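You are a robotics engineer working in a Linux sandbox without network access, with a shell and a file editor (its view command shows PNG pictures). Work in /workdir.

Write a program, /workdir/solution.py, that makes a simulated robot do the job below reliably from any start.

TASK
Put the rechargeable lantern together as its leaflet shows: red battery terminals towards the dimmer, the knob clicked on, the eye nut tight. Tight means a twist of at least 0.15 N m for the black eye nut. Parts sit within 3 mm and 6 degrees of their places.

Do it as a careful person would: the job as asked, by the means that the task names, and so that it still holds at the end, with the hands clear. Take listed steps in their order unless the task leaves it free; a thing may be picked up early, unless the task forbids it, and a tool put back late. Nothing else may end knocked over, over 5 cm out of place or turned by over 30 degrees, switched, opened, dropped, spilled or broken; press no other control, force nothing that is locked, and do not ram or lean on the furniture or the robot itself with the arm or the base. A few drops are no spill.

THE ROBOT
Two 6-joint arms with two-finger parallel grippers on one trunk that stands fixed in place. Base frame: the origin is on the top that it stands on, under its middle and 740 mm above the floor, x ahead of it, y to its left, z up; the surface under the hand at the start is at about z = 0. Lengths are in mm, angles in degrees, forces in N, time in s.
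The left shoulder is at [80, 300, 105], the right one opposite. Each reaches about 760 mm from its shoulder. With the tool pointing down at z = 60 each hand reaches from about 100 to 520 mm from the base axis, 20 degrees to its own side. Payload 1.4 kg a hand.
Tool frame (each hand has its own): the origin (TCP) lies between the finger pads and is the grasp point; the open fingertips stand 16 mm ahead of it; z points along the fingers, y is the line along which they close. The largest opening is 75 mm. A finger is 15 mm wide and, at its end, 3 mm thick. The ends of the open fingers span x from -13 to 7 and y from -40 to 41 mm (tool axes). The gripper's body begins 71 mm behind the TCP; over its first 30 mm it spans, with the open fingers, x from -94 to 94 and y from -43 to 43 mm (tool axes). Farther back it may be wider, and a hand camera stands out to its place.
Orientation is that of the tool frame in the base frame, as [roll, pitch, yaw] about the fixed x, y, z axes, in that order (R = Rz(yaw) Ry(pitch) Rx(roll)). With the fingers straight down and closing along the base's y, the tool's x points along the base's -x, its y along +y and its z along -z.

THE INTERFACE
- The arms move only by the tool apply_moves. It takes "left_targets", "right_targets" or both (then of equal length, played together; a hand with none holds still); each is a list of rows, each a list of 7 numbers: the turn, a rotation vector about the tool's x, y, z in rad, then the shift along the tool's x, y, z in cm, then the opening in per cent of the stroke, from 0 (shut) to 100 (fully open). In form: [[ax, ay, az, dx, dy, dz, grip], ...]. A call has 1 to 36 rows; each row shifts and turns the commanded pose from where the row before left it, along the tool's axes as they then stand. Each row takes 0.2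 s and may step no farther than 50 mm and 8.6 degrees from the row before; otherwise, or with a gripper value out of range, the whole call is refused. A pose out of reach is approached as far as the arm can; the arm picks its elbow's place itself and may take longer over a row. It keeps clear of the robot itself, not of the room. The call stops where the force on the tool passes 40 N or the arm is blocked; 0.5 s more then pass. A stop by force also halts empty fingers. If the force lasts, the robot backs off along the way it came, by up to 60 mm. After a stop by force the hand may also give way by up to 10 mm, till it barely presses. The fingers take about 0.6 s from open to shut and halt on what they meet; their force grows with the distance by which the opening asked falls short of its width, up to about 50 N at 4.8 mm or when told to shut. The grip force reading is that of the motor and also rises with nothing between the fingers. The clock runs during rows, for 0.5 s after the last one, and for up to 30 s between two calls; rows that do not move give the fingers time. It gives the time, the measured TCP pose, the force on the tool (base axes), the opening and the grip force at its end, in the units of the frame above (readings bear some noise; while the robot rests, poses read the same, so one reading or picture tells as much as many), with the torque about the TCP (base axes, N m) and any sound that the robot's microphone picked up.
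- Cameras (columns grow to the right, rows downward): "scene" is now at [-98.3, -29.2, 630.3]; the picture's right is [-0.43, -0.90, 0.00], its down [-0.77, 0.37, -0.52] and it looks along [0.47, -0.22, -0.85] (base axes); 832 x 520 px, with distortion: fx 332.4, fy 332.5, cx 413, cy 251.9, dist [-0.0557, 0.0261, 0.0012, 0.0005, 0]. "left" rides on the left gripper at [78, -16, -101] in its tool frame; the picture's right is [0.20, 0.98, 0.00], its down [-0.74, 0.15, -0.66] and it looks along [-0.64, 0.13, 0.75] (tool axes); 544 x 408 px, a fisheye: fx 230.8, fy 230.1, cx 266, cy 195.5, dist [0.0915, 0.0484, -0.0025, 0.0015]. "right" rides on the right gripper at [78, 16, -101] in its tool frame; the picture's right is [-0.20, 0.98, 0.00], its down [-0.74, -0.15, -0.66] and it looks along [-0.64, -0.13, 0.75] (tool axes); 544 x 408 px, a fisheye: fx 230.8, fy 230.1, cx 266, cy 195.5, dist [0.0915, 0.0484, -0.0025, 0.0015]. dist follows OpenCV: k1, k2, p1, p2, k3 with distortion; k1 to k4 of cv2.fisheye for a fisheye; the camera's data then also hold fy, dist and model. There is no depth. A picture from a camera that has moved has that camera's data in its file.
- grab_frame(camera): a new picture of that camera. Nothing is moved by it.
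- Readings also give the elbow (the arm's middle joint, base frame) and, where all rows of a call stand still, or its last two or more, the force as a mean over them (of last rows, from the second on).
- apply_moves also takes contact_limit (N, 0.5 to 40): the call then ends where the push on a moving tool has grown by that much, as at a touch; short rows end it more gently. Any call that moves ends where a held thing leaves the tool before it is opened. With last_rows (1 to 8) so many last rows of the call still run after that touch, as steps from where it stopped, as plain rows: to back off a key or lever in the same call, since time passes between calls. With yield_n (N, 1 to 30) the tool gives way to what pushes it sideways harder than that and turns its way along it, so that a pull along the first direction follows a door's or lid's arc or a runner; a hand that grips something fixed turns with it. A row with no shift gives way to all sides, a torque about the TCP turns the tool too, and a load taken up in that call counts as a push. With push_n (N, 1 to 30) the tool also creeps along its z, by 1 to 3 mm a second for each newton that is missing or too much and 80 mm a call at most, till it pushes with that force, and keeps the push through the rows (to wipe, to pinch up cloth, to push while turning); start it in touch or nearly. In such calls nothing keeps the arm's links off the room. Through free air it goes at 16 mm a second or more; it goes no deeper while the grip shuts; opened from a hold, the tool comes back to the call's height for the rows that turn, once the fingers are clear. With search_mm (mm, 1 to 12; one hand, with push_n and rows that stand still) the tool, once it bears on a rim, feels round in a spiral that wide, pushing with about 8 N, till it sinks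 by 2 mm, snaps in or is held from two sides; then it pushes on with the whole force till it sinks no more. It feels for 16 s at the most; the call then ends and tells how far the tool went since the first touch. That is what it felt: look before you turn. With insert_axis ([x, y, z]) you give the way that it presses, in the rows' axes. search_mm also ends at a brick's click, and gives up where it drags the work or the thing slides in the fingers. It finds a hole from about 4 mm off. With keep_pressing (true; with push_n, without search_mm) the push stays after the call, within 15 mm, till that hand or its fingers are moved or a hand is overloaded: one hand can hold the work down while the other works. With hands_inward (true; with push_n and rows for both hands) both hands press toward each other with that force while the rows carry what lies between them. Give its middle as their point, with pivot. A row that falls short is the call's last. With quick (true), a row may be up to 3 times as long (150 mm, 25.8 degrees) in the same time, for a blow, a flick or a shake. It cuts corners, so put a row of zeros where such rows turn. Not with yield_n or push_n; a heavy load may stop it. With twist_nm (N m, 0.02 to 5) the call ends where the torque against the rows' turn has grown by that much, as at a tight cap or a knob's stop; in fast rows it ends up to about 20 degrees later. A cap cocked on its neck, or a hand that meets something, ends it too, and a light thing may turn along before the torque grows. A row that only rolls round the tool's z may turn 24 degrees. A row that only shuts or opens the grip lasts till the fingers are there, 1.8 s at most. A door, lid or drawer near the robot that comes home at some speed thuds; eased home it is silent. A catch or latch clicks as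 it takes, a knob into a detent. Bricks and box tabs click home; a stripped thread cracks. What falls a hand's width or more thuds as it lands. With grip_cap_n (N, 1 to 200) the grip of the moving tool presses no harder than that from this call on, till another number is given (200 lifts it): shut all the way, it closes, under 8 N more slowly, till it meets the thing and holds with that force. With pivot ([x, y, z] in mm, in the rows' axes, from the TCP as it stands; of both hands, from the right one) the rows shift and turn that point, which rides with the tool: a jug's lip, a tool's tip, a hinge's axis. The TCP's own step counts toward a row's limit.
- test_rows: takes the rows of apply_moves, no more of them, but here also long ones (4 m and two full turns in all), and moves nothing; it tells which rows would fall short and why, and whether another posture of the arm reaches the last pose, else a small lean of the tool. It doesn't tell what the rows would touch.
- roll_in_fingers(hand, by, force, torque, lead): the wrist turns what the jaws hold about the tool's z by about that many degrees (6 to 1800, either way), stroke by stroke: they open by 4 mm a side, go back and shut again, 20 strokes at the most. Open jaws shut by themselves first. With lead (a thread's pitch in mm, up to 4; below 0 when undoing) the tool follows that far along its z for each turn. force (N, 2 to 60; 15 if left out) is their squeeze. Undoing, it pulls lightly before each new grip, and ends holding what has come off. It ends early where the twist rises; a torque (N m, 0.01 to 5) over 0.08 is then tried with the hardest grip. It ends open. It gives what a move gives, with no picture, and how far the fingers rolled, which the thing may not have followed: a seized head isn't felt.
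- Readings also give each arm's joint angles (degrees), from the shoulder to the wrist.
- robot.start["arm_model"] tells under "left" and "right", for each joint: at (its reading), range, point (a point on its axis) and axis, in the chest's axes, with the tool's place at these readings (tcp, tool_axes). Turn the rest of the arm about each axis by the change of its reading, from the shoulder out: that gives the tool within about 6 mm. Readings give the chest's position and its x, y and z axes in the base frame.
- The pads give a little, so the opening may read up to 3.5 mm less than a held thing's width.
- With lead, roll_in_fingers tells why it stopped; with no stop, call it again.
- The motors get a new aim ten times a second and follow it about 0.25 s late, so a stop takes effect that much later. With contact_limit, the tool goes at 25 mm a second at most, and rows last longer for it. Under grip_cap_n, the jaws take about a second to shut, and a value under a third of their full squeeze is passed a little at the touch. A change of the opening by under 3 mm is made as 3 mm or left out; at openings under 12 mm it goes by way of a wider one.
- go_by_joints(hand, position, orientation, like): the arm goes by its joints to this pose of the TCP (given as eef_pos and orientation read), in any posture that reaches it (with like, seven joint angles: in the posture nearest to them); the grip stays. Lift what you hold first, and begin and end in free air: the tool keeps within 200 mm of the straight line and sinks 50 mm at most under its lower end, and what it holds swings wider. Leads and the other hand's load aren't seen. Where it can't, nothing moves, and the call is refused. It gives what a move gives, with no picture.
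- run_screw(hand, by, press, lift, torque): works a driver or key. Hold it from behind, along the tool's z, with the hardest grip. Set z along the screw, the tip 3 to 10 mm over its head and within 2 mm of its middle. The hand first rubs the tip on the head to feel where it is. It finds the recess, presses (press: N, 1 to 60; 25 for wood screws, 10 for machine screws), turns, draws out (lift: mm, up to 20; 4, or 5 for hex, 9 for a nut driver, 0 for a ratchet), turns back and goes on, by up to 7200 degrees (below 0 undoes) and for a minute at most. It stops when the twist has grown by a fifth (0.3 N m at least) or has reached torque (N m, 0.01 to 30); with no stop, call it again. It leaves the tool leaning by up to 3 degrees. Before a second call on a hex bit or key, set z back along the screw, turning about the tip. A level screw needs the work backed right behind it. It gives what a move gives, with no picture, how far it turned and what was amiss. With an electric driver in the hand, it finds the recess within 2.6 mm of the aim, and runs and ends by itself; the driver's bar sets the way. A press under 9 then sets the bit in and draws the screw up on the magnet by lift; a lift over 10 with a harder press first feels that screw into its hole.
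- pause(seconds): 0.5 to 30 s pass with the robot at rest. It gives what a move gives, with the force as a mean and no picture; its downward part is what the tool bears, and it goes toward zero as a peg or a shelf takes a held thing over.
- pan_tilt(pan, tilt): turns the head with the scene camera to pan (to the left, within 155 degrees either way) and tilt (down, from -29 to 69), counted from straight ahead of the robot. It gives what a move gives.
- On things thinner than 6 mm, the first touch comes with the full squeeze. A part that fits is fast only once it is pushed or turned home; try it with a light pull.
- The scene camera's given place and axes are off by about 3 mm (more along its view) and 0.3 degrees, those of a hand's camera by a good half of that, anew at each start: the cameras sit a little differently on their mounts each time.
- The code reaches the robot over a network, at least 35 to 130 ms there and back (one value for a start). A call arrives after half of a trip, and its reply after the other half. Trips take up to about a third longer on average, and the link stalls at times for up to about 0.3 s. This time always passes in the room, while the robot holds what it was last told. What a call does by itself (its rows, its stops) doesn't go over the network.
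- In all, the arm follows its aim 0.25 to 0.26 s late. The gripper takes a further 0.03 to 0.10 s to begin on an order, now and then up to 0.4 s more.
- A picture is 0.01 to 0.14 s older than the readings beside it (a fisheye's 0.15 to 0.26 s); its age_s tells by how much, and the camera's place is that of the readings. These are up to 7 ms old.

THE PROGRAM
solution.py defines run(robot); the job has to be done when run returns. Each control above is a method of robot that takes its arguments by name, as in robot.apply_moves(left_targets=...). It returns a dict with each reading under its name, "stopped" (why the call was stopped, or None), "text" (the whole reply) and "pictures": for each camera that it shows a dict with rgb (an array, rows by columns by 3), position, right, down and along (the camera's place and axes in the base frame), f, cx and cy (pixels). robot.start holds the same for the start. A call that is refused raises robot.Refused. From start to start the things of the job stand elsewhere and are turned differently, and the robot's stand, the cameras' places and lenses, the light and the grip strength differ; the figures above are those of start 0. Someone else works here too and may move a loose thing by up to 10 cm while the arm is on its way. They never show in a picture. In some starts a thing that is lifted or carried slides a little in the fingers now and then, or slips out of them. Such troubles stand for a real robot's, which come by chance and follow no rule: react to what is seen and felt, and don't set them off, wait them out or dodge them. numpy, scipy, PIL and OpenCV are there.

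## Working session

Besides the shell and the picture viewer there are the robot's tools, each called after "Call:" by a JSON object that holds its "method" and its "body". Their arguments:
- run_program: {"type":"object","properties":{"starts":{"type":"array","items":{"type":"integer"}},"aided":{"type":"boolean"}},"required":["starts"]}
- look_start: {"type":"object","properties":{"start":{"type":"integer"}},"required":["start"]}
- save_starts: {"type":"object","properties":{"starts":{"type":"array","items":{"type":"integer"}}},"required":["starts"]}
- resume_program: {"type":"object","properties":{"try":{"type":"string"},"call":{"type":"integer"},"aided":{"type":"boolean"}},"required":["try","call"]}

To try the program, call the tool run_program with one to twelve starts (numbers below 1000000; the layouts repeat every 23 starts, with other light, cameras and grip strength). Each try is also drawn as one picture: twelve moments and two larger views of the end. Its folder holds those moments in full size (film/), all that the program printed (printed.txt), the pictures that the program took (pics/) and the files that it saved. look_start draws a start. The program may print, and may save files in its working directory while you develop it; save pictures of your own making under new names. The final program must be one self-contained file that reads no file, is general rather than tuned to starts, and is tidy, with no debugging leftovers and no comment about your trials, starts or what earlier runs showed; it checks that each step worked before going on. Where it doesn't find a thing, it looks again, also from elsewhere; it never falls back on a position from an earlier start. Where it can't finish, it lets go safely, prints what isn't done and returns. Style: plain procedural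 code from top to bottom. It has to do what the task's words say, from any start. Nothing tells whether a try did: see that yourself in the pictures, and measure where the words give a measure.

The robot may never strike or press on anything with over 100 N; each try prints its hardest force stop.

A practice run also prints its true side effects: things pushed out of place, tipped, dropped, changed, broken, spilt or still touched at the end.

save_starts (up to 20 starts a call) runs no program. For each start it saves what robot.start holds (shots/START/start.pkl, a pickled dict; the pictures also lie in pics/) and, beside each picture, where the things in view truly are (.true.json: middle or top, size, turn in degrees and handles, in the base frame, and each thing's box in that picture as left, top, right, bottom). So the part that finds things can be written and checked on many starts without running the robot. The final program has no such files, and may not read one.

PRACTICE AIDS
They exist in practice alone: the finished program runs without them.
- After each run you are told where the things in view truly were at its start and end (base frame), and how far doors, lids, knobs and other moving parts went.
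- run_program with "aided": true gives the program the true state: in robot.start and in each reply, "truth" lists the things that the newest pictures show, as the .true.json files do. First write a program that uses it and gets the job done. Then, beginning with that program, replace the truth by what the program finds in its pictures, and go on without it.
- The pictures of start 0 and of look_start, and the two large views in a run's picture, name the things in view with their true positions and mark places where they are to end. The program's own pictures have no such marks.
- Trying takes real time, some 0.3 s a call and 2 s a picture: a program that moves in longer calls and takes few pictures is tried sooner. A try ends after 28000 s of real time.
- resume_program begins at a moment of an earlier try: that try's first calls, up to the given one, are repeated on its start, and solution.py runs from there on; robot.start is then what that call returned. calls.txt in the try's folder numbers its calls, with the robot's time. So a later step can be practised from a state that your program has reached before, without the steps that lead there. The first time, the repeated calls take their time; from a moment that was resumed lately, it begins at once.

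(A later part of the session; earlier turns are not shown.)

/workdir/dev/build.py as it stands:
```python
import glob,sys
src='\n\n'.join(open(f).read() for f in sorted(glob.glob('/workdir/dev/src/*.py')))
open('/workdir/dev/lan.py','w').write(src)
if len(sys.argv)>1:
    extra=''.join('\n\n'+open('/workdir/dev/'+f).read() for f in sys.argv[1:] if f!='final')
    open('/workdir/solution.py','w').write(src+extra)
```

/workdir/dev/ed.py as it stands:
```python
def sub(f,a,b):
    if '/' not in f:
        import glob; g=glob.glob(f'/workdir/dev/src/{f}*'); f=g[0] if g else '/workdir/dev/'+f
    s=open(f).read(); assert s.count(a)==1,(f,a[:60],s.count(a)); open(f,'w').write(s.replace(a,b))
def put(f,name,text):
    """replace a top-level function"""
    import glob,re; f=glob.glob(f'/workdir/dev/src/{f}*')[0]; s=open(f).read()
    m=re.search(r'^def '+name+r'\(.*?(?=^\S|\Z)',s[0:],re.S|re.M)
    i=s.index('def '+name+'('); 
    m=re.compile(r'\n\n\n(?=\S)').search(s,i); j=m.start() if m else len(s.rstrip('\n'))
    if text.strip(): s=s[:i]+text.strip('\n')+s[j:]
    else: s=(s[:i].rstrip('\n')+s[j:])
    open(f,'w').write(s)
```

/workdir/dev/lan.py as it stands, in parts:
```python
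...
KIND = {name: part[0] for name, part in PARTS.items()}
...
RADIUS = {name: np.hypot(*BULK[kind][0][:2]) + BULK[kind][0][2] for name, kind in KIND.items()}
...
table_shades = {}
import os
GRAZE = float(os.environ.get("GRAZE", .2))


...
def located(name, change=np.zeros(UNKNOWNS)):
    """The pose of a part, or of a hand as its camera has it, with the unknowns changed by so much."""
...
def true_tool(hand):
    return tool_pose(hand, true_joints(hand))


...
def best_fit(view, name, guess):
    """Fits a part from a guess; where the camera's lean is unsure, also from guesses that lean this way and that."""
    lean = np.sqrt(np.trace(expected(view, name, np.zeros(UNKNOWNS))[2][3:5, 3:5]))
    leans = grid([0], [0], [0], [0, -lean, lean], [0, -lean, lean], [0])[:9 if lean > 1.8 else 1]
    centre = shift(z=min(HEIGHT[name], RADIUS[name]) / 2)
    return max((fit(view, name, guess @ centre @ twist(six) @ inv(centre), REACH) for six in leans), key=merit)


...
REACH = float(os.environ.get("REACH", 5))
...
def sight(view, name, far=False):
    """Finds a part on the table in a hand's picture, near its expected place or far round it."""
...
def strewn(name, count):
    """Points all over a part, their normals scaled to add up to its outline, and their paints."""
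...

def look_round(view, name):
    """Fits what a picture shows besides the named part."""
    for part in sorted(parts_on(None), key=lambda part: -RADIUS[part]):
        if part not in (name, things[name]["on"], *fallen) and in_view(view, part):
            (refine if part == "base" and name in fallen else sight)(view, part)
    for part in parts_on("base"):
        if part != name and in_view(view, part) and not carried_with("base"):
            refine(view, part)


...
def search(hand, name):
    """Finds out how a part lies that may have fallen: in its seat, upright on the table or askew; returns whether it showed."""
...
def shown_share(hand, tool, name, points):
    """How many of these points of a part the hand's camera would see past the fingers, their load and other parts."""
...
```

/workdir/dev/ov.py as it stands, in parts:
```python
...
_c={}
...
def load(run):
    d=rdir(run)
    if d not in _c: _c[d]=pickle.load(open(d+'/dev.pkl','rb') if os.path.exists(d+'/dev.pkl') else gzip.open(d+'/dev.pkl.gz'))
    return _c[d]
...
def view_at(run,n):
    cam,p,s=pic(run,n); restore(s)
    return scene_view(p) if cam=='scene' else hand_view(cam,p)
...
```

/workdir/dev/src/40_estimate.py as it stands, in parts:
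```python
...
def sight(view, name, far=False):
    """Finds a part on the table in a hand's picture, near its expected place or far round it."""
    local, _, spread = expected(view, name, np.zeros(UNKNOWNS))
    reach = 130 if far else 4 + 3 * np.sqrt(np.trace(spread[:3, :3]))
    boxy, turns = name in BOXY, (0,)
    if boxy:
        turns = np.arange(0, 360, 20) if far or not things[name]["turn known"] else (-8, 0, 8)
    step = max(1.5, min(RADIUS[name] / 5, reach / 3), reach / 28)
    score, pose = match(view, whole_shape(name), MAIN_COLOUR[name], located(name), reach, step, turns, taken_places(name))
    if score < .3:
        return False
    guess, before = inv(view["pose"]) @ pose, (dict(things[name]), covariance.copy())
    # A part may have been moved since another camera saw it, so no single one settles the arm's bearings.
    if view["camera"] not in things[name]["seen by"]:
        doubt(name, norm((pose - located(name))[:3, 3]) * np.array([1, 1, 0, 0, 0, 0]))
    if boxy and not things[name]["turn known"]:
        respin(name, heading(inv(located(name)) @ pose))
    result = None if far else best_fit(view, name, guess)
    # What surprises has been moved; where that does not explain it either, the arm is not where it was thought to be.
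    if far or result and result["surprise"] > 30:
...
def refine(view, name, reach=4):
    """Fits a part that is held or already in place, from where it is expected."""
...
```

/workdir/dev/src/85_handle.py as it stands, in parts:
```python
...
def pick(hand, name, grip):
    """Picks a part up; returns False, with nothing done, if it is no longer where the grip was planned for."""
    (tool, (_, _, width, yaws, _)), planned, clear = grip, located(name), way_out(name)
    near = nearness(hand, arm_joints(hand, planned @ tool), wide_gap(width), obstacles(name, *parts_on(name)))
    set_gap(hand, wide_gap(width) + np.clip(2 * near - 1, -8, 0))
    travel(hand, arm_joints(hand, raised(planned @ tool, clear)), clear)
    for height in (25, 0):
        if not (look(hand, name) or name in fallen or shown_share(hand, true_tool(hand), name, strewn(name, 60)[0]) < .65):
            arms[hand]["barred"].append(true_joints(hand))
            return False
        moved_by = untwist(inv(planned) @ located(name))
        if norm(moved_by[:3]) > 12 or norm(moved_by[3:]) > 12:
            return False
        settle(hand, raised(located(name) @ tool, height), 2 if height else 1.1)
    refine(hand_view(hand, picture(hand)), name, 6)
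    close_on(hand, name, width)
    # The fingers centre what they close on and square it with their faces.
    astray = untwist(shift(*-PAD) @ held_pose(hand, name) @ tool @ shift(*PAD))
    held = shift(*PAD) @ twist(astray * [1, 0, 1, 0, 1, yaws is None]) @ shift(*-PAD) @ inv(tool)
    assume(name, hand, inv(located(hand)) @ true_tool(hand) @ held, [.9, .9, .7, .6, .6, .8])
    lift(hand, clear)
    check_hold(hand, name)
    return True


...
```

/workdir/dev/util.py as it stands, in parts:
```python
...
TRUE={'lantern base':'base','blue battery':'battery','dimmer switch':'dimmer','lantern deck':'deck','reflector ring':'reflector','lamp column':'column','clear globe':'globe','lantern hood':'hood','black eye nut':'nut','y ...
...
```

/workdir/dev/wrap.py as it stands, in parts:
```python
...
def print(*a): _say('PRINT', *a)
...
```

```bash
cd /workdir/dev && cat > e.py <<'EOF'
from ed import *
sub('30','\nimport os\nGRAZE = float(os.environ.get("GRAZE", .2))','')
sub('30','GRAZE *','.17 *')
sub('40','import os\nREACH = float(os.environ.get("REACH", 5))\n','')
sub('40','inv(centre), REACH)','inv(centre), 4 + RADIUS[name] / 25)')
EOF
python3 e.py; python3 build.py; export OMP_NUM_THREADS=1 OPENBLAS_NUM_THREADS=1; python3 cal3.py | tail -1
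cat > far.py <<'EOF'
from ov import *
import ov,re,sys
from multiprocessing import Pool
def one(d):
    D=load(d); log=open(d+'/log.txt').read(); out=[]; cnt={}
    C={c[0]:c for c in D['calls']}
    m0,f0=L.match,L.best_fit; rec={}
    def m(*a): r=m0(*a); rec['m']=r[0]; return r
    def f(*a): r=f0(*a); rec['q']=r and r['quality']; rec['s']=r and r['surprise']; return r
    L.match=m; L.best_fit=f
    for n,h,name in re.findall(r'\[ *(\d+)\] +sight\((\w+),([a-z ]+)\) -> False',log):
        n=int(n); cnt[name]=cnt.get(name,0)+1
        if cnt[name]>12 and cnt[name]%4: continue
        v=view_at(d,n)
        if name not in things: continue
        t=[np.array(t['centre'][:2]) for t in C[n][3].get('truth') or [] if TRUE.get(t['name'])==KIND[name]]
        err=lambda: min([norm(located(name)[:2,3]-x) for x in t],default=999)
        e0=err(); sh=shown_share(h,true_tool(h),name,strewn(name,60)[0]); rec.clear()
        near=sight(v,name); mn=rec['m']; rec.clear(); t0=time.time()
        if near: continue
        far=sight(v,name,far=True)
        out.append((d[-12:],n,name,round(e0),round(sh,2),round(mn,2),far,round(rec['m'],2),round(rec.get('q') or 0,2),round(rec.get('s') or 0),round(err()),round(time.time()-t0,1)))
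    L.match,L.best_fit=m0,f0; ov._c.clear(); return out
if __name__=='__main__':
    with Pool(2) as p: R=sum(p.map(one,sorted(glob.glob('/workdir/runs/03[12]_*')+glob.glob('/workdir/runs/027_*'))),[])
    pickle.dump(R,open('/workdir/tmp/far.pkl','wb')); print(len(R),np.mean([r[-1] for r in R]))
    for r in R:
        if r[6] and r[10]>12 or 25<r[3]<140: print(*r)
EOF
time python3 far.py
```

```text
62 rms [ 0.69  2.98  4.65  1.88  1.24 11.64] max [ 2.91  7.75 10.87  5.59  3.17 29.17] seen 5.225806451612903 q0 0.8923805193133902 t 1.2445087855862034
282 0.06205673758865248
027_start143 97 second battery 26 1.0 0.28 False 0.62 0.76 45 26 0.2
027_start143 97 dimmer 20 1.0 0.12 True 0.63 0.68 7 42 0.3
027_start143 97 knob 25 1.0 0.04 True 0.56 0.85 3 67 0.1
027_start145 574 reflector 98 1.0 0.0 True 0.89 0.94 2 3 0.0
027_start147 335 reflector 60 1.0 0.0 True 0.92 0.92 3 3 0.0
027_start151 389 column 3 0.7 0.29 True 0.3 0.88 8 16 0.0
027_start159 365 column 2 0.18 0.11 True 0.41 0.57 0 98 0.0
027_start160 134 second battery 60 1.0 0.0 True 0.8 0.95 2 11 0.2
027_start160 485 reflector 118 0.07 0.36 False 0.43 0.33 1 118 0.0
027_start160 490 reflector 118 0.2 0.03 False 0.81 0 0 118 0.0
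027_start160 636 reflector 118 1.0 0.08 True 0.74 0.87 3 12 0.0
031_start162 571 hood 63 1.0 0.28 True 0.99 0.9 3 5 0.0
031_start172 35 first battery 76 1.0 0.0 True 0.78 0.93 0 3 0.2
031_start176 86 nut 264 1.0 0.0 True 0.39 0.55 1 401 0.0
031_start177 47 first battery 55 1.0 0.12 True 0.71 0.82 3 6 0.2
032_start197 25 globe 67 1.0 0.38 True 0.69 0.96 2 4 0.0
032_start197 34 globe 67 0.4 0.24 True 0.61 0.58 1 8 0.1
032_start197 38 globe 67 1.0 0.41 True 0.68 0.82 1 2 0.0
032_start197 40 globe 67 1.0 0.45 True 0.74 0.76 2 2 0.0
032_start197 60 globe 67 1.0 0.54 True 0.78 0.84 3 3 0.0
032_start197 63 globe 67 1.0 0.14 True 0.47 0.57 4 1 0.0
032_start197 95 globe 67 1.0 0.1 True 0.88 0.9 3 3 0.0
032_start197 97 globe 67 0.83 0.26 True 0.76 0.89 1 2 0.0
032_start197 109 globe 67 1.0 0.11 True 0.57 0.53 1 1 0.1
032_start197 132 globe 67 0.55 0.1 True 0.56 0.59 1 2 0.1
032_start197 158 globe 67 1.0 0.14 True 0.79 0.85 8 2 0.1
032_start197 163 globe 67 0.78 0.27 True 0.81 0.93 8 3 0.0
032_start197 307 globe 69 0.45 0.2 False 0.57 0.34 1 69 0.1
032_start197 521 globe 74 1.0 0.09 True 0.41 0.83 1 2 0.0
032_start197 550 globe 74 0.87 0.42 True 0.68 0.78 4 2 0.1
032_start197 601 globe 74 1.0 0.28 True 0.69 0.89 1 2 0.0
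032_start203 811 globe 105 1.0 0.0 True 0.76 0.75 2 2 0.0
032_start206 226 dimmer 11 1.0 0.32 True 0.85 0.71 8 20 0.3
032_start206 241 dimmer 12 1.0 0.39 True 0.8 0.71 7 20 0.3
032_start206 256 dimmer 12 1.0 0.39 True 0.84 0.67 2 25 0.3
032_start206 271 dimmer 11 1.0 0.37 True 0.82 0.73 7 19 0.3
032_start206 286 dimmer 11 1.0 0.35 True 0.83 0.72 7 19 0.3
032_start206 301 dimmer 11 1.0 0.37 True 0.84 0.72 7 20 0.3
real	0m24.795s
user	0m44.013s
sys	0m0.517s
```

```bash
cd /workdir/dev && cat > e.py <<'EOF'
from ed import *
import re
s=open('src/85_handle.py').read()
m=re.search(r'def shown_share.*?\n\n\n',s,re.S); body=m[0]; s=s.replace(body,''); open('src/85_handle.py','w').write(s)
sub('85','name in fallen or shown_share(hand, true_tool(hand), name, strewn(name, 60)[0]) < .65)','name in fallen or hidden(hand, name))')
sub('80','def look_round(view, name):',body+'''def hidden(hand, name):
    return shown_share(hand, true_tool(hand), name, strewn(name, 60)[0]) < .65


def look_round(view, name):''')
sub('80','''            (refine if part == "base" and name in fallen else sight)(view, part)
''','''            if part == "base" and name in fallen:
                refine(view, part)
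            elif not (sight(view, part) or hidden(view["camera"], part)):
                sight(view, part, far=True)
''')
sub('40','''    if score < .3:
        return False
    guess, before''','''    if score < (.45 if far else .3):
        return False
    guess, before''')
EOF
python3 e.py; python3 build.py; python3 chk.py; python3 build.py wrap.py; sed -n '/^def best_fit/,/^def accept/p;/^def sight/,/^def refine/p' src/40_estimate.py
```

```text
unused: ['run']
lines 2510 long []
def best_fit(view, name, guess):
    """Fits a part from a guess; where the camera's lean is unsure, also from guesses that lean this way and that."""
    lean = np.sqrt(np.trace(expected(view, name, np.zeros(UNKNOWNS))[2][3:5, 3:5]))
    leans = grid([0], [0], [0], [0, -lean, lean], [0, -lean, lean], [0])[:9 if lean > 1.8 else 1]
    centre = shift(z=min(HEIGHT[name], RADIUS[name]) / 2)
    return max((fit(view, name, guess @ centre @ twist(six) @ inv(centre), 4 + RADIUS[name] / 25) for six in leans), key=merit)


def accept(view, result):
def sight(view, name, far=False):
    """Finds a part on the table in a hand's picture, near its expected place or far round it."""
    local, _, spread = expected(view, name, np.zeros(UNKNOWNS))
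    reach = 130 if far else 4 + 3 * np.sqrt(np.trace(spread[:3, :3]))
    boxy, turns = name in BOXY, (0,)
    if boxy:
        turns = np.arange(0, 360, 20) if far or not things[name]["turn known"] else (-8, 0, 8)
    step = max(1.5, min(RADIUS[name] / 5, reach / 3), reach / 28)
    score, pose = match(view, whole_shape(name), MAIN_COLOUR[name], located(name), reach, step, turns, taken_places(name))
    if score < (.45 if far else .3):
        return False
    guess, before = inv(view["pose"]) @ pose, (dict(things[name]), covariance.copy())
    # A part may have been moved since another camera saw it, so no single one settles the arm's bearings.
    if view["camera"] not in things[name]["seen by"]:
        doubt(name, norm((pose - located(name))[:3, 3]) * np.array([1, 1, 0, 0, 0, 0]))
    if boxy and not things[name]["turn known"]:
        respin(name, heading(inv(located(name)) @ pose))
    result = None if far else best_fit(view, name, guess)
    # What surprises has been moved; where that does not explain it either, the arm is not where it was thought to be.
    if far or result and result["surprise"] > 30:
        things[name]["turn known"] &= boxy or bool(norm((pose - located(name))[:3, 3]) < 8)
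        assume_on_table(name, pose, 15, 10)
        result = best_fit(view, name, guess)
    if result and result["surprise"] > 30 and result["quality"] > .8:
        doubt_offsets(view["camera"])
        for part in parts_on(None):
            doubt(part, [5, 5, 0, 0, 0, 3])
        result = best_fit(view, name, guess)
    if result and name in DETAILS and not (parts_on(name) and things[name]["turn known"]):
        degrees = marked_turn(view, name, result["local"])
        if degrees is not None and (abs(degrees) > 10 or not things[name]["turn known"]):
            respin(name, degrees)
            result = fit(view, name, result["local"] @ turn(Z, degrees), 3)
    if not result or result["quality"] < .5 or result["surprise"] > 40:
        things[name], covariance[:] = before
        return False
    accept(view, result)
    things[name]["seen by"] = {view["camera"], *things[name]["seen by"]}
    room["clutter"] = [piece for piece in room["clutter"] if distance(middle(name), [piece]) > 0]
    return True


def refine(view, name, reach=4):
```

Call:
{"method": "run_program", "body": {"starts": [207,208,209,210,211,212,218,219,222,223,225,229], "aided": true}}

```text
start 207: the program ran to its end; ended at 1483 s after 925 calls; force stops 0; side effects: none; picture: runs/033_start207/film.png
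truly, at the start (base frame, mm): lantern base middle [373.0, -157.0, 79.0], turned -28.0 degrees; blue battery middle [239.0, -416.0, 17.0], turned 130.0 degrees; blue battery middle [242.0, -190.0, 17.0], turned 73.0 degrees; dimmer switch middle [138.0, -110.0, 27.0], turned -20.0 degrees; lantern deck middle [219.0, 10.0, 18.0], turned -71.0 degrees; reflector ring middle [162.0, -208.0, 7.0], turned 53.0 degrees; lamp column middle [266.0, -491.0, 32.0], turned -122.0 degrees; clear globe middle [618.0, -413.0, 42.0], turned 112.0 degrees; lantern hood middle [370.0, -398.0, 14.0], turned -164.0 degrees; yellow dimmer knob middle [383.0, 6.0, 8.0], turned 29.0 degrees; black eye nut middle [472.0, -308.0, 15.0], turned -68.0 degrees; lantern leaflet middle [571.0, -26.0, 133.0], turned -59.0 degrees
truly, at the end (base frame, mm): lantern base middle [372.0, -158.0, 79.0], turned -30.0 degrees; lantern deck middle [371.0, -158.0, 41.0], turned -30.0 degrees; reflector ring middle [371.0, -159.0, 53.0], turned 2.0 degrees; lamp column middle [372.0, -158.0, 91.0], turned 16.0 degrees; clear globe middle [372.0, -158.0, 89.0], turned -107.0 degrees; lantern hood middle [372.0, -158.0, 138.0], turned -106.0 degrees; yellow dimmer knob middle [353.0, -191.0, 56.0], turned 128.0 degrees; black eye nut middle [372.0, -158.0, 167.0], turned -173.0 degrees; clamp disc middle [-118.0, 642.0, 5.0], turned -59.0 degrees; burnt transformer middle [-180.0, 732.0, 14.0], turned -39.0 degrees; scrap tray middle [-202.0, 520.0, 12.0], turned -59.0 degrees; new transformer middle [-292.0, 660.0, 14.0], turned 11.0 degrees
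placed 10 cpu 69 real 2990

start 208: the program ran to its end; ended at 1457 s after 918 calls; force stops 0; side effects: none; picture: runs/033_start208/film.png
truly, at the start (base frame, mm): lantern base middle [329.0, -145.0, 79.0], turned -38.0 degrees; blue battery middle [185.0, -75.0, 17.0], turned -179.0 degrees; blue battery middle [227.0, -248.0, 17.0], turned 114.0 degrees; dimmer switch middle [353.0, 90.0, 27.0], turned 57.0 degrees; lantern deck middle [266.0, 37.0, 18.0], turned -48.0 degrees; reflector ring middle [437.0, -316.0, 7.0], turned 83.0 degrees; lamp column middle [607.0, -482.0, 32.0], turned 100.0 degrees; clear globe middle [495.0, -215.0, 42.0], turned 135.0 degrees; lantern hood middle [587.0, -382.0, 14.0], turned -144.0 degrees; yellow dimmer knob middle [87.0, 74.0, 8.0], turned 111.0 degrees; black eye nut middle [475.0, -372.0, 15.0], turned -146.0 degrees; lantern leaflet middle [613.0, -40.0, 133.0], turned -52.0 degrees
truly, at the end (base frame, mm): lantern base middle [328.0, -146.0, 79.0], turned -40.0 degrees; dimmer switch middle [304.0, -175.0, 31.0], turned -40.0 degrees; lantern deck middle [328.0, -146.0, 42.0], turned -40.0 degrees; reflector ring middle [328.0, -146.0, 54.0], turned 123.0 degrees; lamp column middle [328.0, -146.0, 91.0], turned -141.0 degrees; clear globe middle [328.0, -146.0, 89.0], turned 135.0 degrees; lantern hood middle [328.0, -146.0, 138.0], turned 177.0 degrees; yellow dimmer knob middle [304.0, -175.0, 56.0], turned 42.0 degrees; black eye nut middle [328.0, -146.0, 167.0], turned 83.0 degrees; clamp disc middle [-178.0, 604.0, 5.0], turned -52.0 degrees; burnt transformer middle [-249.0, 687.0, 14.0], turned -32.0 degrees; scrap tray middle [-248.0, 474.0, 12.0], turned -52.0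 degrees
placed 10 cpu 60 real 2929

start 209: the program ran to its end; ended at 1534 s after 933 calls; force stops 0; side effects: none; picture: runs/033_start209/film.png
truly, at the start (base frame, mm): lantern base middle [381.0, -195.0, 79.0], turned -139.0 degrees; blue battery middle [486.0, -279.0, 17.0], turned 77.0 degrees; blue battery middle [490.0, -94.0, 17.0], turned 169.0 degrees; dimmer switch middle [192.0, -137.0, 27.0], turned 43.0 degrees; lantern deck middle [280.0, 182.0, 18.0], turned -22.0 degrees; reflector ring middle [409.0, -317.0, 7.0], turned 26.0 degrees; lamp column middle [395.0, -484.0, 32.0], turned -12.0 degrees; clear globe middle [572.0, -146.0, 42.0], turned 81.0 degrees; lantern hood middle [720.0, -334.0, 14.0], turned 81.0 degrees; yellow dimmer knob middle [127.0, 51.0, 8.0], turned -148.0 degrees; black eye nut middle [314.0, -362.0, 15.0], turned 30.0 degrees; lantern leaflet middle [663.0, -7.0, 133.0], turned -48.0 degrees
truly, at the end (base frame, mm): lantern base middle [378.0, -199.0, 79.0], turned -144.0 degrees; dimmer switch middle [355.0, -168.0, 31.0], turned -143.0 degrees; lantern deck middle [378.0, -199.0, 41.0], turned -144.0 degrees; reflector ring middle [378.0, -199.0, 53.0], turned -90.0 degrees; lamp column middle [378.0, -199.0, 91.0], turned 97.0 degrees; clear globe middle [378.0, -199.0, 89.0], turned 128.0 degrees; lantern hood middle [379.0, -199.0, 138.0], turned 148.0 degrees; yellow dimmer knob middle [355.0, -168.0, 56.0], turned 0.0 degrees; black eye nut middle [378.0, -199.0, 167.0], turned -89.0 degrees; clamp disc middle [-143.0, 558.0, 5.0], turned -48.0 degrees; burnt transformer middle [-220.0, 636.0, 14.0], turned -28.0 degrees; scrap tray middle [-204.0, 424.0, 12.0],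 turned -48.0 degrees; new transformer middle [-317.0, 545.0, 14.0], turned 22.0 degrees; amplifier chassis middle [-444.0, 719.0, 27.0], turned -48.0 degrees
placed 10 cpu 70 real 2941

start 210: the program ran to its end; ended at 1862 s after 1130 calls; force stops 0; side effects: none; picture: runs/033_start210/film.png
truly, at the start (base frame, mm): lantern base middle [390.0, -203.0, 79.0], turned -109.0 degrees; blue battery middle [306.0, 88.0, 17.0], turned -70.0 degrees; blue battery middle [249.0, -273.0, 17.0], turned -160.0 degrees; dimmer switch middle [181.0, -210.0, 27.0], turned 148.0 degrees; lantern deck middle [270.0, -60.0, 18.0], turned -59.0 degrees; reflector ring middle [578.0, -339.0, 7.0], turned 14.0 degrees; lamp column middle [356.0, -505.0, 32.0], turned 101.0 degrees; clear globe middle [519.0, -444.0, 42.0], turned -146.0 degrees; lantern hood middle [422.0, -382.0, 14.0], turned 58.0 degrees; yellow dimmer knob middle [74.0, -48.0, 8.0], turned 52.0 degrees; black eye nut middle [250.0, -364.0, 15.0], turned 120.0 degrees; lantern leaflet middle [610.0, -109.0, 133.0], turned -60.0 degrees
truly, at the end (base frame, mm): lantern base middle [391.0, -204.0, 79.0], turned -110.0 degrees; dimmer switch middle [356.0, -190.0, 31.0], turned -110.0 degrees; lantern deck middle [391.0, -204.0, 42.0], turned -110.0 degrees; reflector ring middle [391.0, -204.0, 54.0], turned 44.0 degrees; clear globe middle [392.0, -204.0, 89.0], turned -126.0 degrees; yellow dimmer knob middle [356.0, -190.0, 56.0], turned -117.0 degrees; clamp disc middle [-68.0, 607.0, 5.0], turned -60.0 degrees; burnt transformer middle [-129.0, 699.0, 14.0], turned -40.0 degrees; scrap tray middle [-155.0, 487.0, 12.0], turned -60.0 degrees; new transformer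 middle [-242.0, 629.0, 14.0], turned 10.0 degrees; amplifier chassis middle [-332.0, 824.0, 27.0], turned -60.0 degrees
placed 10 cpu 119 real 3369

start 211: the program ran to its end; ended at 1478 s after 945 calls; force stops 0; side effects: none; picture: runs/033_start211/film.png
truly, at the start (base frame, mm): lantern base middle [379.0, 8.0, 79.0], turned 116.0 degrees; blue battery middle [521.0, 68.0, 17.0], turned -1.0 degrees; blue battery middle [204.0, -80.0, 17.0], turned -76.0 degrees; dimmer switch middle [460.0, 152.0, 27.0], turned -145.0 degrees; lantern deck middle [317.0, 233.0, 18.0], turned 10.0 degrees; reflector ring middle [494.0, -194.0, 7.0], turned 7.0 degrees; lamp column middle [514.0, -383.0, 32.0], turned 14.0 degrees; clear globe middle [430.0, -122.0, 42.0], turned 44.0 degrees; lantern hood middle [367.0, -311.0, 14.0], turned 141.0 degrees; yellow dimmer knob middle [265.0, 105.0, 8.0], turned -161.0 degrees; black eye nut middle [639.0, -281.0, 15.0], turned -172.0 degrees; lantern leaflet middle [673.0, -3.0, 133.0], turned -80.0 degrees
truly, at the end (base frame, mm): lantern base middle [160.0, 80.0, 79.0], turned 156.0 degrees; lantern deck middle [160.0, 80.0, 41.0], turned 157.0 degrees; reflector ring middle [161.0, 80.0, 53.0], turned -157.0 degrees; lamp column middle [159.0, 80.0, 91.0], turned 88.0 degrees; clear globe middle [160.0, 81.0, 89.0], turned -180.0 degrees; lantern hood middle [160.0, 80.0, 138.0], turned -82.0 degrees; yellow dimmer knob middle [175.0, 114.0, 56.0], turned -16.0 degrees; black eye nut middle [160.0, 80.0, 167.0], turned 46.0 degrees; scrap tray middle [158.0, 791.0, 12.0], turned -80.0 degrees; new transformer middle [126.0, 954.0, 14.0], turned -10.0 degrees; clamp disc middle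 [281.0, 873.0, 5.0], turned -80.0 degrees
placed 10 cpu 58 real 2782

start 212: the program ran to its end; ended at 1464 s after 874 calls; force stops 0; side effects: none; picture: runs/033_start212/film.png
truly, at the start (base frame, mm): lantern base middle [330.0, -45.0, 79.0], turned 57.0 degrees; blue battery middle [-71.0, 125.0, 17.0], turned 152.0 degrees; blue battery middle [289.0, -152.0, 17.0], turned -173.0 degrees; dimmer switch middle [148.0, 156.0, 27.0], turned 150.0 degrees; lantern deck middle [158.0, -15.0, 18.0], turned -21.0 degrees; reflector ring middle [464.0, -67.0, 7.0], turned 5.0 degrees; lamp column middle [391.0, -125.0, 32.0], turned 67.0 degrees; clear globe middle [505.0, -217.0, 42.0], turned 90.0 degrees; lantern hood middle [245.0, -245.0, 14.0], turned 54.0 degrees; yellow dimmer knob middle [0.0, 108.0, 8.0], turned -112.0 degrees; black eye nut middle [370.0, -414.0, 15.0], turned -112.0 degrees; lantern leaflet middle [458.0, 133.0, 133.0], turned -51.0 degrees
truly, at the end (base frame, mm): lantern base middle [330.0, -47.0, 79.0], turned 53.0 degrees; dimmer switch middle [361.0, -69.0, 31.0], turned 53.0 degrees; lantern deck middle [330.0, -47.0, 41.0], turned 53.0 degrees; reflector ring middle [330.0, -47.0, 53.0], turned -81.0 degrees; lamp column middle [331.0, -47.0, 91.0], turned 122.0 degrees; clear globe middle [330.0, -47.0, 89.0], turned 94.0 degrees; lantern hood middle [330.0, -47.0, 138.0], turned 18.0 degrees; yellow dimmer knob middle [361.0, -69.0, 56.0], turned -157.0 degrees; black eye nut middle [330.0, -47.0, 167.0], turned 164.0 degrees; clamp disc middle [-460.0, 505.0, 5.0], turned -35.0 degrees; scrap tray middle [-488.0, 360.0, 12.0], turned -35.0 degrees
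placed 10 cpu 59 real 2823

start 218: the program ran to its end; ended at 733 s after 518 calls; force stops 0; side effects: wl mirror is still touched; picture: runs/033_start218/film.png
truly, at the start (base frame, mm): lantern base middle [381.0, -149.0, 79.0], turned -54.0 degrees; blue battery middle [476.0, -279.0, 17.0], turned 66.0 degrees; blue battery middle [233.0, -26.0, 17.0], turned -142.0 degrees; dimmer switch middle [244.0, -199.0, 27.0], turned -175.0 degrees; lantern deck middle [325.0, 35.0, 18.0], turned -116.0 degrees; reflector ring middle [588.0, -184.0, 7.0], turned 71.0 degrees; lamp column middle [409.0, -291.0, 32.0], turned 103.0 degrees; clear globe middle [656.0, -350.0, 42.0], turned -127.0 degrees; lantern hood middle [718.0, -261.0, 14.0], turned 8.0 degrees; yellow dimmer knob middle [204.0, 55.0, 8.0], turned -129.0 degrees; black eye nut middle [524.0, -235.0, 15.0], turned -132.0 degrees; lantern leaflet middle [575.0, 67.0, 133.0], turned -39.0 degrees
truly, at the end (base frame, mm): lantern base middle [383.0, -148.0, 79.0], turned -54.0 degrees; blue battery middle [370.0, -125.0, 22.0], turned -54.0 degrees; lantern deck middle [384.0, -148.0, 42.0], turned -52.0 degrees; reflector ring middle [17.0, -627.0, 210.0], turned -38.0 degrees; lamp column middle [409.0, -291.0, 32.0], turned 103.0 degrees; clear globe middle [656.0, -350.0, 42.0], turned -127.0 degrees; lantern hood middle [718.0, -261.0, 14.0], turned 8.0 degrees; yellow dimmer knob middle [353.0, -170.0, 56.0], turned 167.0 degrees; black eye nut middle [524.0, -235.0, 15.0], turned -132.0 degrees; clamp disc middle [-296.0, 472.0, 5.0], turned -39.0 degrees; burnt transformer middle [-384.0, 537.0, 14.0], turned -19.0 degrees; scrap tray middle [-335.0,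 330.0, 12.0], turned -39.0 degrees; new transformer middle [-466.0, 432.0, 14.0], turned 31.0 degrees; amplifier chassis middle [-618.0, 583.0, 27.0], turned -39.0 degrees
placed 5 cpu 30 real 1382

start 219: the program ran to its end; ended at 1282 s after 821 calls; force stops 0; side effects: none; picture: runs/033_start219/film.png
truly, at the start (base frame, mm): lantern base middle [250.0, -228.0, 79.0], turned 128.0 degrees; blue battery middle [416.0, -359.0, 17.0], turned -145.0 degrees; blue battery middle [285.0, -24.0, 17.0], turned -24.0 degrees; dimmer switch middle [388.0, 40.0, 27.0], turned 93.0 degrees; lantern deck middle [409.0, -114.0, 18.0], turned -177.0 degrees; reflector ring middle [563.0, -335.0, 7.0], turned 89.0 degrees; lamp column middle [395.0, -418.0, 32.0], turned -134.0 degrees; clear globe middle [487.0, -475.0, 42.0], turned 47.0 degrees; lantern hood middle [508.0, -225.0, 14.0], turned -132.0 degrees; yellow dimmer knob middle [283.0, 46.0, 8.0], turned 171.0 degrees; black eye nut middle [322.0, -355.0, 15.0], turned -139.0 degrees; lantern leaflet middle [576.0, 5.0, 133.0], turned -61.0 degrees
truly, at the end (base frame, mm): blue battery middle [271.0, -469.0, 21.0], turned 149.0 degrees; dimmer switch middle [270.0, -420.0, 31.0], turned -32.0 degrees; lantern deck middle [250.0, -453.0, 41.0], turned 148.0 degrees; reflector ring middle [250.0, -454.0, 53.0], turned 178.0 degrees; lantern hood middle [250.0, -453.0, 138.0], turned -142.0 degrees; yellow dimmer knob middle [270.0, -420.0, 56.0], turned -99.0 degrees; clamp disc middle [-68.0, 632.0, 5.0], turned -59.0 degrees; burnt transformer middle [-130.0, 723.0, 14.0], turned -39.0 degrees; scrap tray middle [-152.0, 511.0, 12.0], turned -59.0 degrees; new transformer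 middle [-242.0, 651.0, 14.0], turned 11.0 degrees; amplifier chassis middle [-335.0, 845.0, 27.0], turned -59.0 degrees
placed 10 cpu 52 real 2879

start 222: the program ran to its end; ended at 1387 s after 892 calls; force stops 0; side effects: none; picture: runs/033_start222/film.png
truly, at the start (base frame, mm): lantern base middle [277.0, 8.0, 79.0], turned 33.0 degrees; blue battery middle [344.0, -91.0, 17.0], turned 51.0 degrees; blue battery middle [242.0, 123.0, 17.0], turned 147.0 degrees; dimmer switch middle [149.0, -72.0, 27.0], turned -123.0 degrees; lantern deck middle [156.0, -205.0, 18.0], turned -32.0 degrees; reflector ring middle [396.0, -391.0, 7.0], turned -177.0 degrees; lamp column middle [500.0, -232.0, 32.0], turned -66.0 degrees; clear globe middle [426.0, -255.0, 42.0], turned -68.0 degrees; lantern hood middle [447.0, -510.0, 14.0], turned 126.0 degrees; yellow dimmer knob middle [379.0, -60.0, 8.0], turned 141.0 degrees; black eye nut middle [480.0, -301.0, 15.0], turned -75.0 degrees; lantern leaflet middle [514.0, 70.0, 133.0], turned -51.0 degrees
truly, at the end (base frame, mm): lantern base middle [275.0, 7.0, 79.0], turned 30.0 degrees; blue battery middle [296.0, 22.0, 21.0], turned 30.0 degrees; blue battery middle [251.0, -3.0, 21.0], turned 30.0 degrees; dimmer switch middle [294.0, -26.0, 31.0], turned -151.0 degrees; lantern deck middle [275.0, 7.0, 41.0], turned 30.0 degrees; reflector ring middle [275.0, 7.0, 53.0], turned -106.0 degrees; lamp column middle [275.0, 6.0, 91.0], turned -43.0 degrees; clear globe middle [275.0, 7.0, 89.0], turned 24.0 degrees; lantern hood middle [275.0, 7.0, 138.0], turned 177.0 degrees; yellow dimmer knob middle [294.0, -26.0, 56.0], turned 149.0 degrees; black eye nut middle [275.0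, 7.0, 167.0], turned 113.0 degrees; clamp disc middle [-261.0, 636.0, 5.0], turned -51.0 degrees; burnt transformer middle [-335.0, 717.0, 14.0], turned -31.0 degrees; scrap tray middle [-327.0, 504.0, 12.0], turned -51.0 degrees
placed 10 cpu 66 real 2830

start 223: the program ran to its end; ended at 1483 s after 945 calls; force stops 0; side effects: none; picture: runs/033_start223/film.png
truly, at the start (base frame, mm): lantern base middle [364.0, -42.0, 79.0], turned 23.0 degrees; blue battery middle [514.0, 24.0, 17.0], turned -160.0 degrees; blue battery middle [235.0, -64.0, 17.0], turned -121.0 degrees; dimmer switch middle [214.0, -8.0, 27.0], turned 7.0 degrees; lantern deck middle [394.0, 336.0, 18.0], turned 84.0 degrees; reflector ring middle [535.0, -138.0, 7.0], turned -50.0 degrees; lamp column middle [532.0, -224.0, 32.0], turned -94.0 degrees; clear globe middle [489.0, -357.0, 42.0], turned 38.0 degrees; lantern hood middle [202.0, -325.0, 14.0], turned 94.0 degrees; yellow dimmer knob middle [414.0, 133.0, 8.0], turned -76.0 degrees; black eye nut middle [357.0, -294.0, 15.0], turned -102.0 degrees; lantern leaflet middle [663.0, 11.0, 133.0], turned -80.0 degrees
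truly, at the end (base frame, mm): lantern base middle [363.0, -43.0, 79.0], turned 21.0 degrees; dimmer switch middle [377.0, -78.0, 31.0], turned 21.0 degrees; lantern deck middle [363.0, -43.0, 42.0], turned 22.0 degrees; reflector ring middle [363.0, -43.0, 53.0], turned 101.0 degrees; lamp column middle [362.0, -44.0, 91.0], turned -41.0 degrees; clear globe middle [362.0, -43.0, 89.0], turned 67.0 degrees; lantern hood middle [362.0, -43.0, 138.0], turned 167.0 degrees; yellow dimmer knob middle [377.0, -78.0, 56.0], turned -85.0 degrees; black eye nut middle [363.0, -43.0, 167.0], turned 166.0 degrees; scrap tray middle [145.0, 798.0, 12.0], turned -80.0 degrees; new transformer middle [111.0, 960.0, 14.0], turned -10.0 degrees
placed 10 cpu 71 real 2939

start 225: the program ran to its end; ended at 1232 s after 842 calls; force stops 0; side effects: none; picture: runs/033_start225/film.png
truly, at the start (base frame, mm): lantern base middle [451.0, -259.0, 79.0], turned 124.0 degrees; blue battery middle [448.0, -88.0, 17.0], turned 124.0 degrees; blue battery middle [526.0, -104.0, 17.0], turned 26.0 degrees; dimmer switch middle [272.0, -16.0, 27.0], turned 150.0 degrees; lantern deck middle [343.0, -113.0, 18.0], turned -151.0 degrees; reflector ring middle [218.0, 43.0, 7.0], turned 44.0 degrees; lamp column middle [327.0, -290.0, 32.0], turned 3.0 degrees; clear globe middle [519.0, -402.0, 42.0], turned -4.0 degrees; lantern hood middle [332.0, -419.0, 14.0], turned -127.0 degrees; yellow dimmer knob middle [126.0, 62.0, 8.0], turned -144.0 degrees; black eye nut middle [588.0, -242.0, 15.0], turned 137.0 degrees; lantern leaflet middle [611.0, 30.0, 133.0], turned -59.0 degrees
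truly, at the end (base frame, mm): lantern base middle [450.0, -259.0, 79.0], turned 121.0 degrees; blue battery middle [460.0, -283.0, 21.0], turned 121.0 degrees; blue battery middle [433.0, -238.0, 21.0], turned 121.0 degrees; lantern deck middle [449.0, -259.0, 42.0], turned 120.0 degrees; reflector ring middle [448.0, -259.0, 53.0], turned -25.0 degrees; lamp column middle [449.0, -258.0, 91.0], turned 73.0 degrees; clear globe middle [448.0, -259.0, 89.0], turned -22.0 degrees; yellow dimmer knob middle [482.0, -239.0, 56.0], turned -72.0 degrees; black eye nut middle [450.0, -259.0, 167.0], turned -9.0 degrees; clamp disc middle [-52.0, 687.0, 5.0], turned -59.0 degrees; scrap tray middle [-138.0, 567.0, 12.0], turned -59.0 degrees; burnt transformer middle [-113.0, 778.0, 14.0], turned -39.0 degrees; new transformer middle [-226.0, 707.0, 14.0], turned 11.0 degrees
placed 10 cpu 46 real 2681

start 229: the program ran to its end; ended at 1435 s after 921 calls; force stops 0; side effects: none; picture: runs/033_start229/film.png
truly, at the start (base frame, mm): lantern base middle [381.0, -125.0, 79.0], turned -141.0 degrees; blue battery middle [218.0, -205.0, 17.0], turned 121.0 degrees; blue battery middle [239.0, -71.0, 17.0], turned 4.0 degrees; dimmer switch middle [251.0, 133.0, 27.0], turned -85.0 degrees; lantern deck middle [324.0, 20.0, 18.0], turned 39.0 degrees; reflector ring middle [595.0, -380.0, 7.0], turned 96.0 degrees; lamp column middle [526.0, -450.0, 32.0], turned 26.0 degrees; clear globe middle [518.0, -333.0, 42.0], turned 173.0 degrees; lantern hood middle [224.0, -307.0, 14.0], turned -127.0 degrees; yellow dimmer knob middle [262.0, -176.0, 8.0], turned 127.0 degrees; black eye nut middle [334.0, -297.0, 15.0], turned 9.0 degrees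; lantern leaflet middle [573.0, 5.0, 133.0], turned -57.0 degrees
truly, at the end (base frame, mm): lantern base middle [380.0, -127.0, 79.0], turned -140.0 degrees; blue battery middle [363.0, -147.0, 21.0], turned -140.0 degrees; blue battery middle [402.0, -113.0, 21.0], turned -141.0 degrees; dimmer switch middle [356.0, -98.0, 31.0], turned 40.0 degrees; lantern deck middle [380.0, -128.0, 42.0], turned -141.0 degrees; reflector ring middle [380.0, -128.0, 54.0], turned 11.0 degrees; lamp column middle [380.0, -127.0, 91.0], turned 50.0 degrees; clear globe middle [380.0, -128.0, 89.0], turned -174.0 degrees; lantern hood middle [380.0, -128.0, 138.0], turned -118.0 degrees; yellow dimmer knob middle [356.0, -98.0, 56.0], turned -33.0 degrees; black eye nut middle [380.0, -127.0, 167.0], turned -100.0 degrees; clamp disc middle [-128.0, 661.0, 5.0], turned -57.0 degrees; burnt transformer middle [-192.0, 749.0, 14.0], turned -37.0 degrees; scrap tray middle [-210.0, 537.0, 12.0], turned -57.0 degrees; new transformer middle [-302.0, 675.0, 14.0], turned 13.0 degrees
placed 10 cpu 64 real 2948
```

```bash
cd /workdir/dev && cp -r src src_033 && ./mis 33 2>&1 | tail -80
```

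```text
== 033_start207 layout 0
[ 272]     !! stopped in row 13 (right hand): the held thing left the tool; the commanded pose is now the measured one
[ 288] PRINT Trying again: the deck cannot be gripped where it is.
== 033_start208 layout 1
== 033_start209 layout 2
[ 542] PRINT Trying again: something is in the right hand's way.
== 033_start210 layout 3
[  78]     !! heard: thud
[  78]     !! stopped in row 11 (right hand): the held thing left the tool; the commanded pose is now the measured one
[ 183]     !! heard: thud
[ 183]     !! stopped in row 23 (right hand): the held thing left the tool; the commanded pose is now the measured one
== 033_start211 layout 4
== 033_start212 layout 5
== 033_start218 layout 11
[ 475] PRINT Trying again: the reflector does not go into its seat.
[ 477] PRINT Trying again: there is no room to set the reflector down.
[ 479] PRINT Trying again: there is no room to set the reflector down.
[ 481] PRINT Trying again: there is no room to set the reflector down.
[ 483] PRINT Trying again: there is no room to set the reflector down.
[ 485] PRINT Trying again: there is no room to set the reflector down.
[ 487] PRINT Trying again: there is no room to set the reflector down.
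[ 489] PRINT Trying again: there is no room to set the reflector down.
[ 491] PRINT Trying again: there is no room to set the reflector down.
[ 493] PRINT Trying again: there is no room to set the reflector down.
[ 495] PRINT Trying again: there is no room to set the reflector down.
[ 497] PRINT Trying again: there is no room to set the reflector down.
[ 499] PRINT Trying again: there is no room to set the reflector down.
[ 501] PRINT Trying again: there is no room to set the reflector down.
== 033_start219 layout 12
== 033_start222 layout 15
[ 473]   !! stopped in row 10 (right hand): the held thing left the tool; the commanded pose is now the measured one
== 033_start223 layout 16
== 033_start225 layout 18
== 033_start229 layout 22
033_start207 seen 10 worst mm 1.5 deg 1 {}
033_start208 seen 10 worst mm 1.1 deg 1 {}
033_start209 seen 10 worst mm 1.1 deg 1 {}
033_start210 seen 10 worst mm 1.2 deg 0 {}
033_start211 seen 10 worst mm 1.2 deg 2 {}
033_start212 seen 10 worst mm 1.1 deg 1 {}
033_start218 seen 10 worst mm 622.8 deg 42 {'reflector': array([622.8,  42. ]), 'column': array([156.9,   0. ]), 'globe': array([342.8,   0. ]), 'hood': array([374.8,   0. ]), 'nut': array([224.8,   0. ])}
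033_start219 seen 10 worst mm 1.1 deg 1 {}
033_start222 seen 10 worst mm 1.0 deg 1 {}
033_start223 seen 10 worst mm 1.4 deg 1 {}
033_start225 seen 10 worst mm 2.1 deg 1 {}
033_start229 seen 10 worst mm 1.5 deg 1 {}
```

```bash
cd /workdir/dev && ./lg 33_218 440 518 2>&1 | tail -120
```

```text
[ 474] -> False 
[ 475] TROUBLE in seat the reflector does not go into its seat
[ 475] TROUBLE in mount the reflector does not go into its seat
[ 475] TROUBLE in place_part the reflector does not go into its seat
[ 475] PRINT Trying again: the reflector does not go into its seat.
[ 475] recover()
[ 477] plan_rest(right,reflector)
[ 477] TROUBLE in plan_rest there is no room to set the reflector down
[ 477] TROUBLE in recover there is no room to set the reflector down
[ 477] PRINT Trying again: there is no room to set the reflector down.
[ 477] recover()
[ 479] plan_rest(right,reflector)
[ 479] TROUBLE in plan_rest there is no room to set the reflector down
[ 479] TROUBLE in recover there is no room to set the reflector down
[ 479] PRINT Trying again: there is no room to set the reflector down.
[ 479] recover()
[ 481] plan_rest(right,reflector)
[ 481] TROUBLE in plan_rest there is no room to set the reflector down
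[ 481] TROUBLE in recover there is no room to set the reflector down
[ 481] PRINT Trying again: there is no room to set the reflector down.
[ 481] recover()
[ 483] plan_rest(right,reflector)
[ 483] TROUBLE in plan_rest there is no room to set the reflector down
[ 483] TROUBLE in recover there is no room to set the reflector down
[ 483] PRINT Trying again: there is no room to set the reflector down.
[ 483] recover()
[ 485] plan_rest(right,reflector)
[ 485] TROUBLE in plan_rest there is no room to set the reflector down
[ 485] TROUBLE in recover there is no room to set the reflector down
[ 485] PRINT Trying again: there is no room to set the reflector down.
[ 485] recover()
[ 487] plan_rest(right,reflector)
[ 487] TROUBLE in plan_rest there is no room to set the reflector down
[ 487] TROUBLE in recover there is no room to set the reflector down
[ 487] PRINT Trying again: there is no room to set the reflector down.
[ 487] recover()
[ 489] plan_rest(right,reflector)
[ 489] TROUBLE in plan_rest there is no room to set the reflector down
[ 489] TROUBLE in recover there is no room to set the reflector down
[ 489] PRINT Trying again: there is no room to set the reflector down.
[ 489] recover()
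[ 491] plan_rest(right,reflector)
[ 491] TROUBLE in plan_rest there is no room to set the reflector down
[ 491] TROUBLE in recover there is no room to set the reflector down
[ 491] PRINT Trying again: there is no room to set the reflector down.
[ 491] recover()
[ 493] plan_rest(right,reflector)
[ 493] TROUBLE in plan_rest there is no room to set the reflector down
[ 493] TROUBLE in recover there is no room to set the reflector down
[ 493] PRINT Trying again: there is no room to set the reflector down.
[ 493] recover()
[ 495] plan_rest(right,reflector)
[ 495] TROUBLE in plan_rest there is no room to set the reflector down
[ 495] TROUBLE in recover there is no room to set the reflector down
[ 495] PRINT Trying again: there is no room to set the reflector down.
[ 495] recover()
[ 497] plan_rest(right,reflector)
[ 497] TROUBLE in plan_rest there is no room to set the reflector down
[ 497] TROUBLE in recover there is no room to set the reflector down
[ 497] PRINT Trying again: there is no room to set the reflector down.
[ 497] recover()
[ 499] plan_rest(right,reflector)
[ 499] TROUBLE in plan_rest there is no room to set the reflector down
[ 499] TROUBLE in recover there is no room to set the reflector down
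[ 499] PRINT Trying again: there is no room to set the reflector down.
[ 499] recover()
[ 501] plan_rest(right,reflector)
[ 501] TROUBLE in plan_rest there is no room to set the reflector down
[ 501] TROUBLE in recover there is no room to set the reflector down
[ 501] PRINT Trying again: there is no room to set the reflector down.
[ 501] recover()
[ 503] plan_rest(right,reflector)
[ 503] TROUBLE in plan_rest there is no room to set the reflector down
[ 503] TROUBLE in recover there is no room to set the reflector down
[ 503] PRINT Trying again: there is no room to set the reflector down.
[ 503] recover()
[ 505] plan_rest(right,reflector)
[ 505] TROUBLE in plan_rest there is no room to set the reflector down
[ 505] TROUBLE in recover there is no room to set the reflector down
[ 505] PRINT Trying again: there is no room to set the reflector down.
[ 505] recover()
[ 507] plan_rest(right,reflector)
[ 507] TROUBLE in plan_rest there is no room to set the reflector down
[ 507] TROUBLE in recover there is no room to set the reflector down
[ 507] PRINT Trying again: there is no room to set the reflector down.
[ 507] recover()
[ 509] plan_rest(right,reflector)
[ 509] TROUBLE in plan_rest there is no room to set the reflector down
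[ 509] TROUBLE in recover there is no room to set the reflector down
[ 509] PRINT Trying again: there is no room to set the reflector down.
[ 509] PRINT Stopped, as there were too many mishaps. Not done: reflector, column, globe, hood, nut.
[ 509] recover()
[ 511] plan_rest(right,reflector)
[ 511] TROUBLE in plan_rest there is no room to set the reflector down
[ 511] TROUBLE in recover there is no room to set the reflector down
[ 511] PRINT While letting go: there is no room to set the reflector down.
[ 511] recover()
[ 513] plan_rest(right,reflector)
[ 513] TROUBLE in plan_rest there is no room to set the reflector down
[ 513] TROUBLE in recover there is no room to set the reflector down
[ 513] PRINT While letting go: there is no room to set the reflector down.
[ 513] recover()
[ 515] plan_rest(right,reflector)
[ 515] TROUBLE in plan_rest there is no room to set the reflector down
[ 515] TROUBLE in recover there is no room to set the reflector down
[ 515] PRINT While letting go: there is no room to set the reflector down.
```

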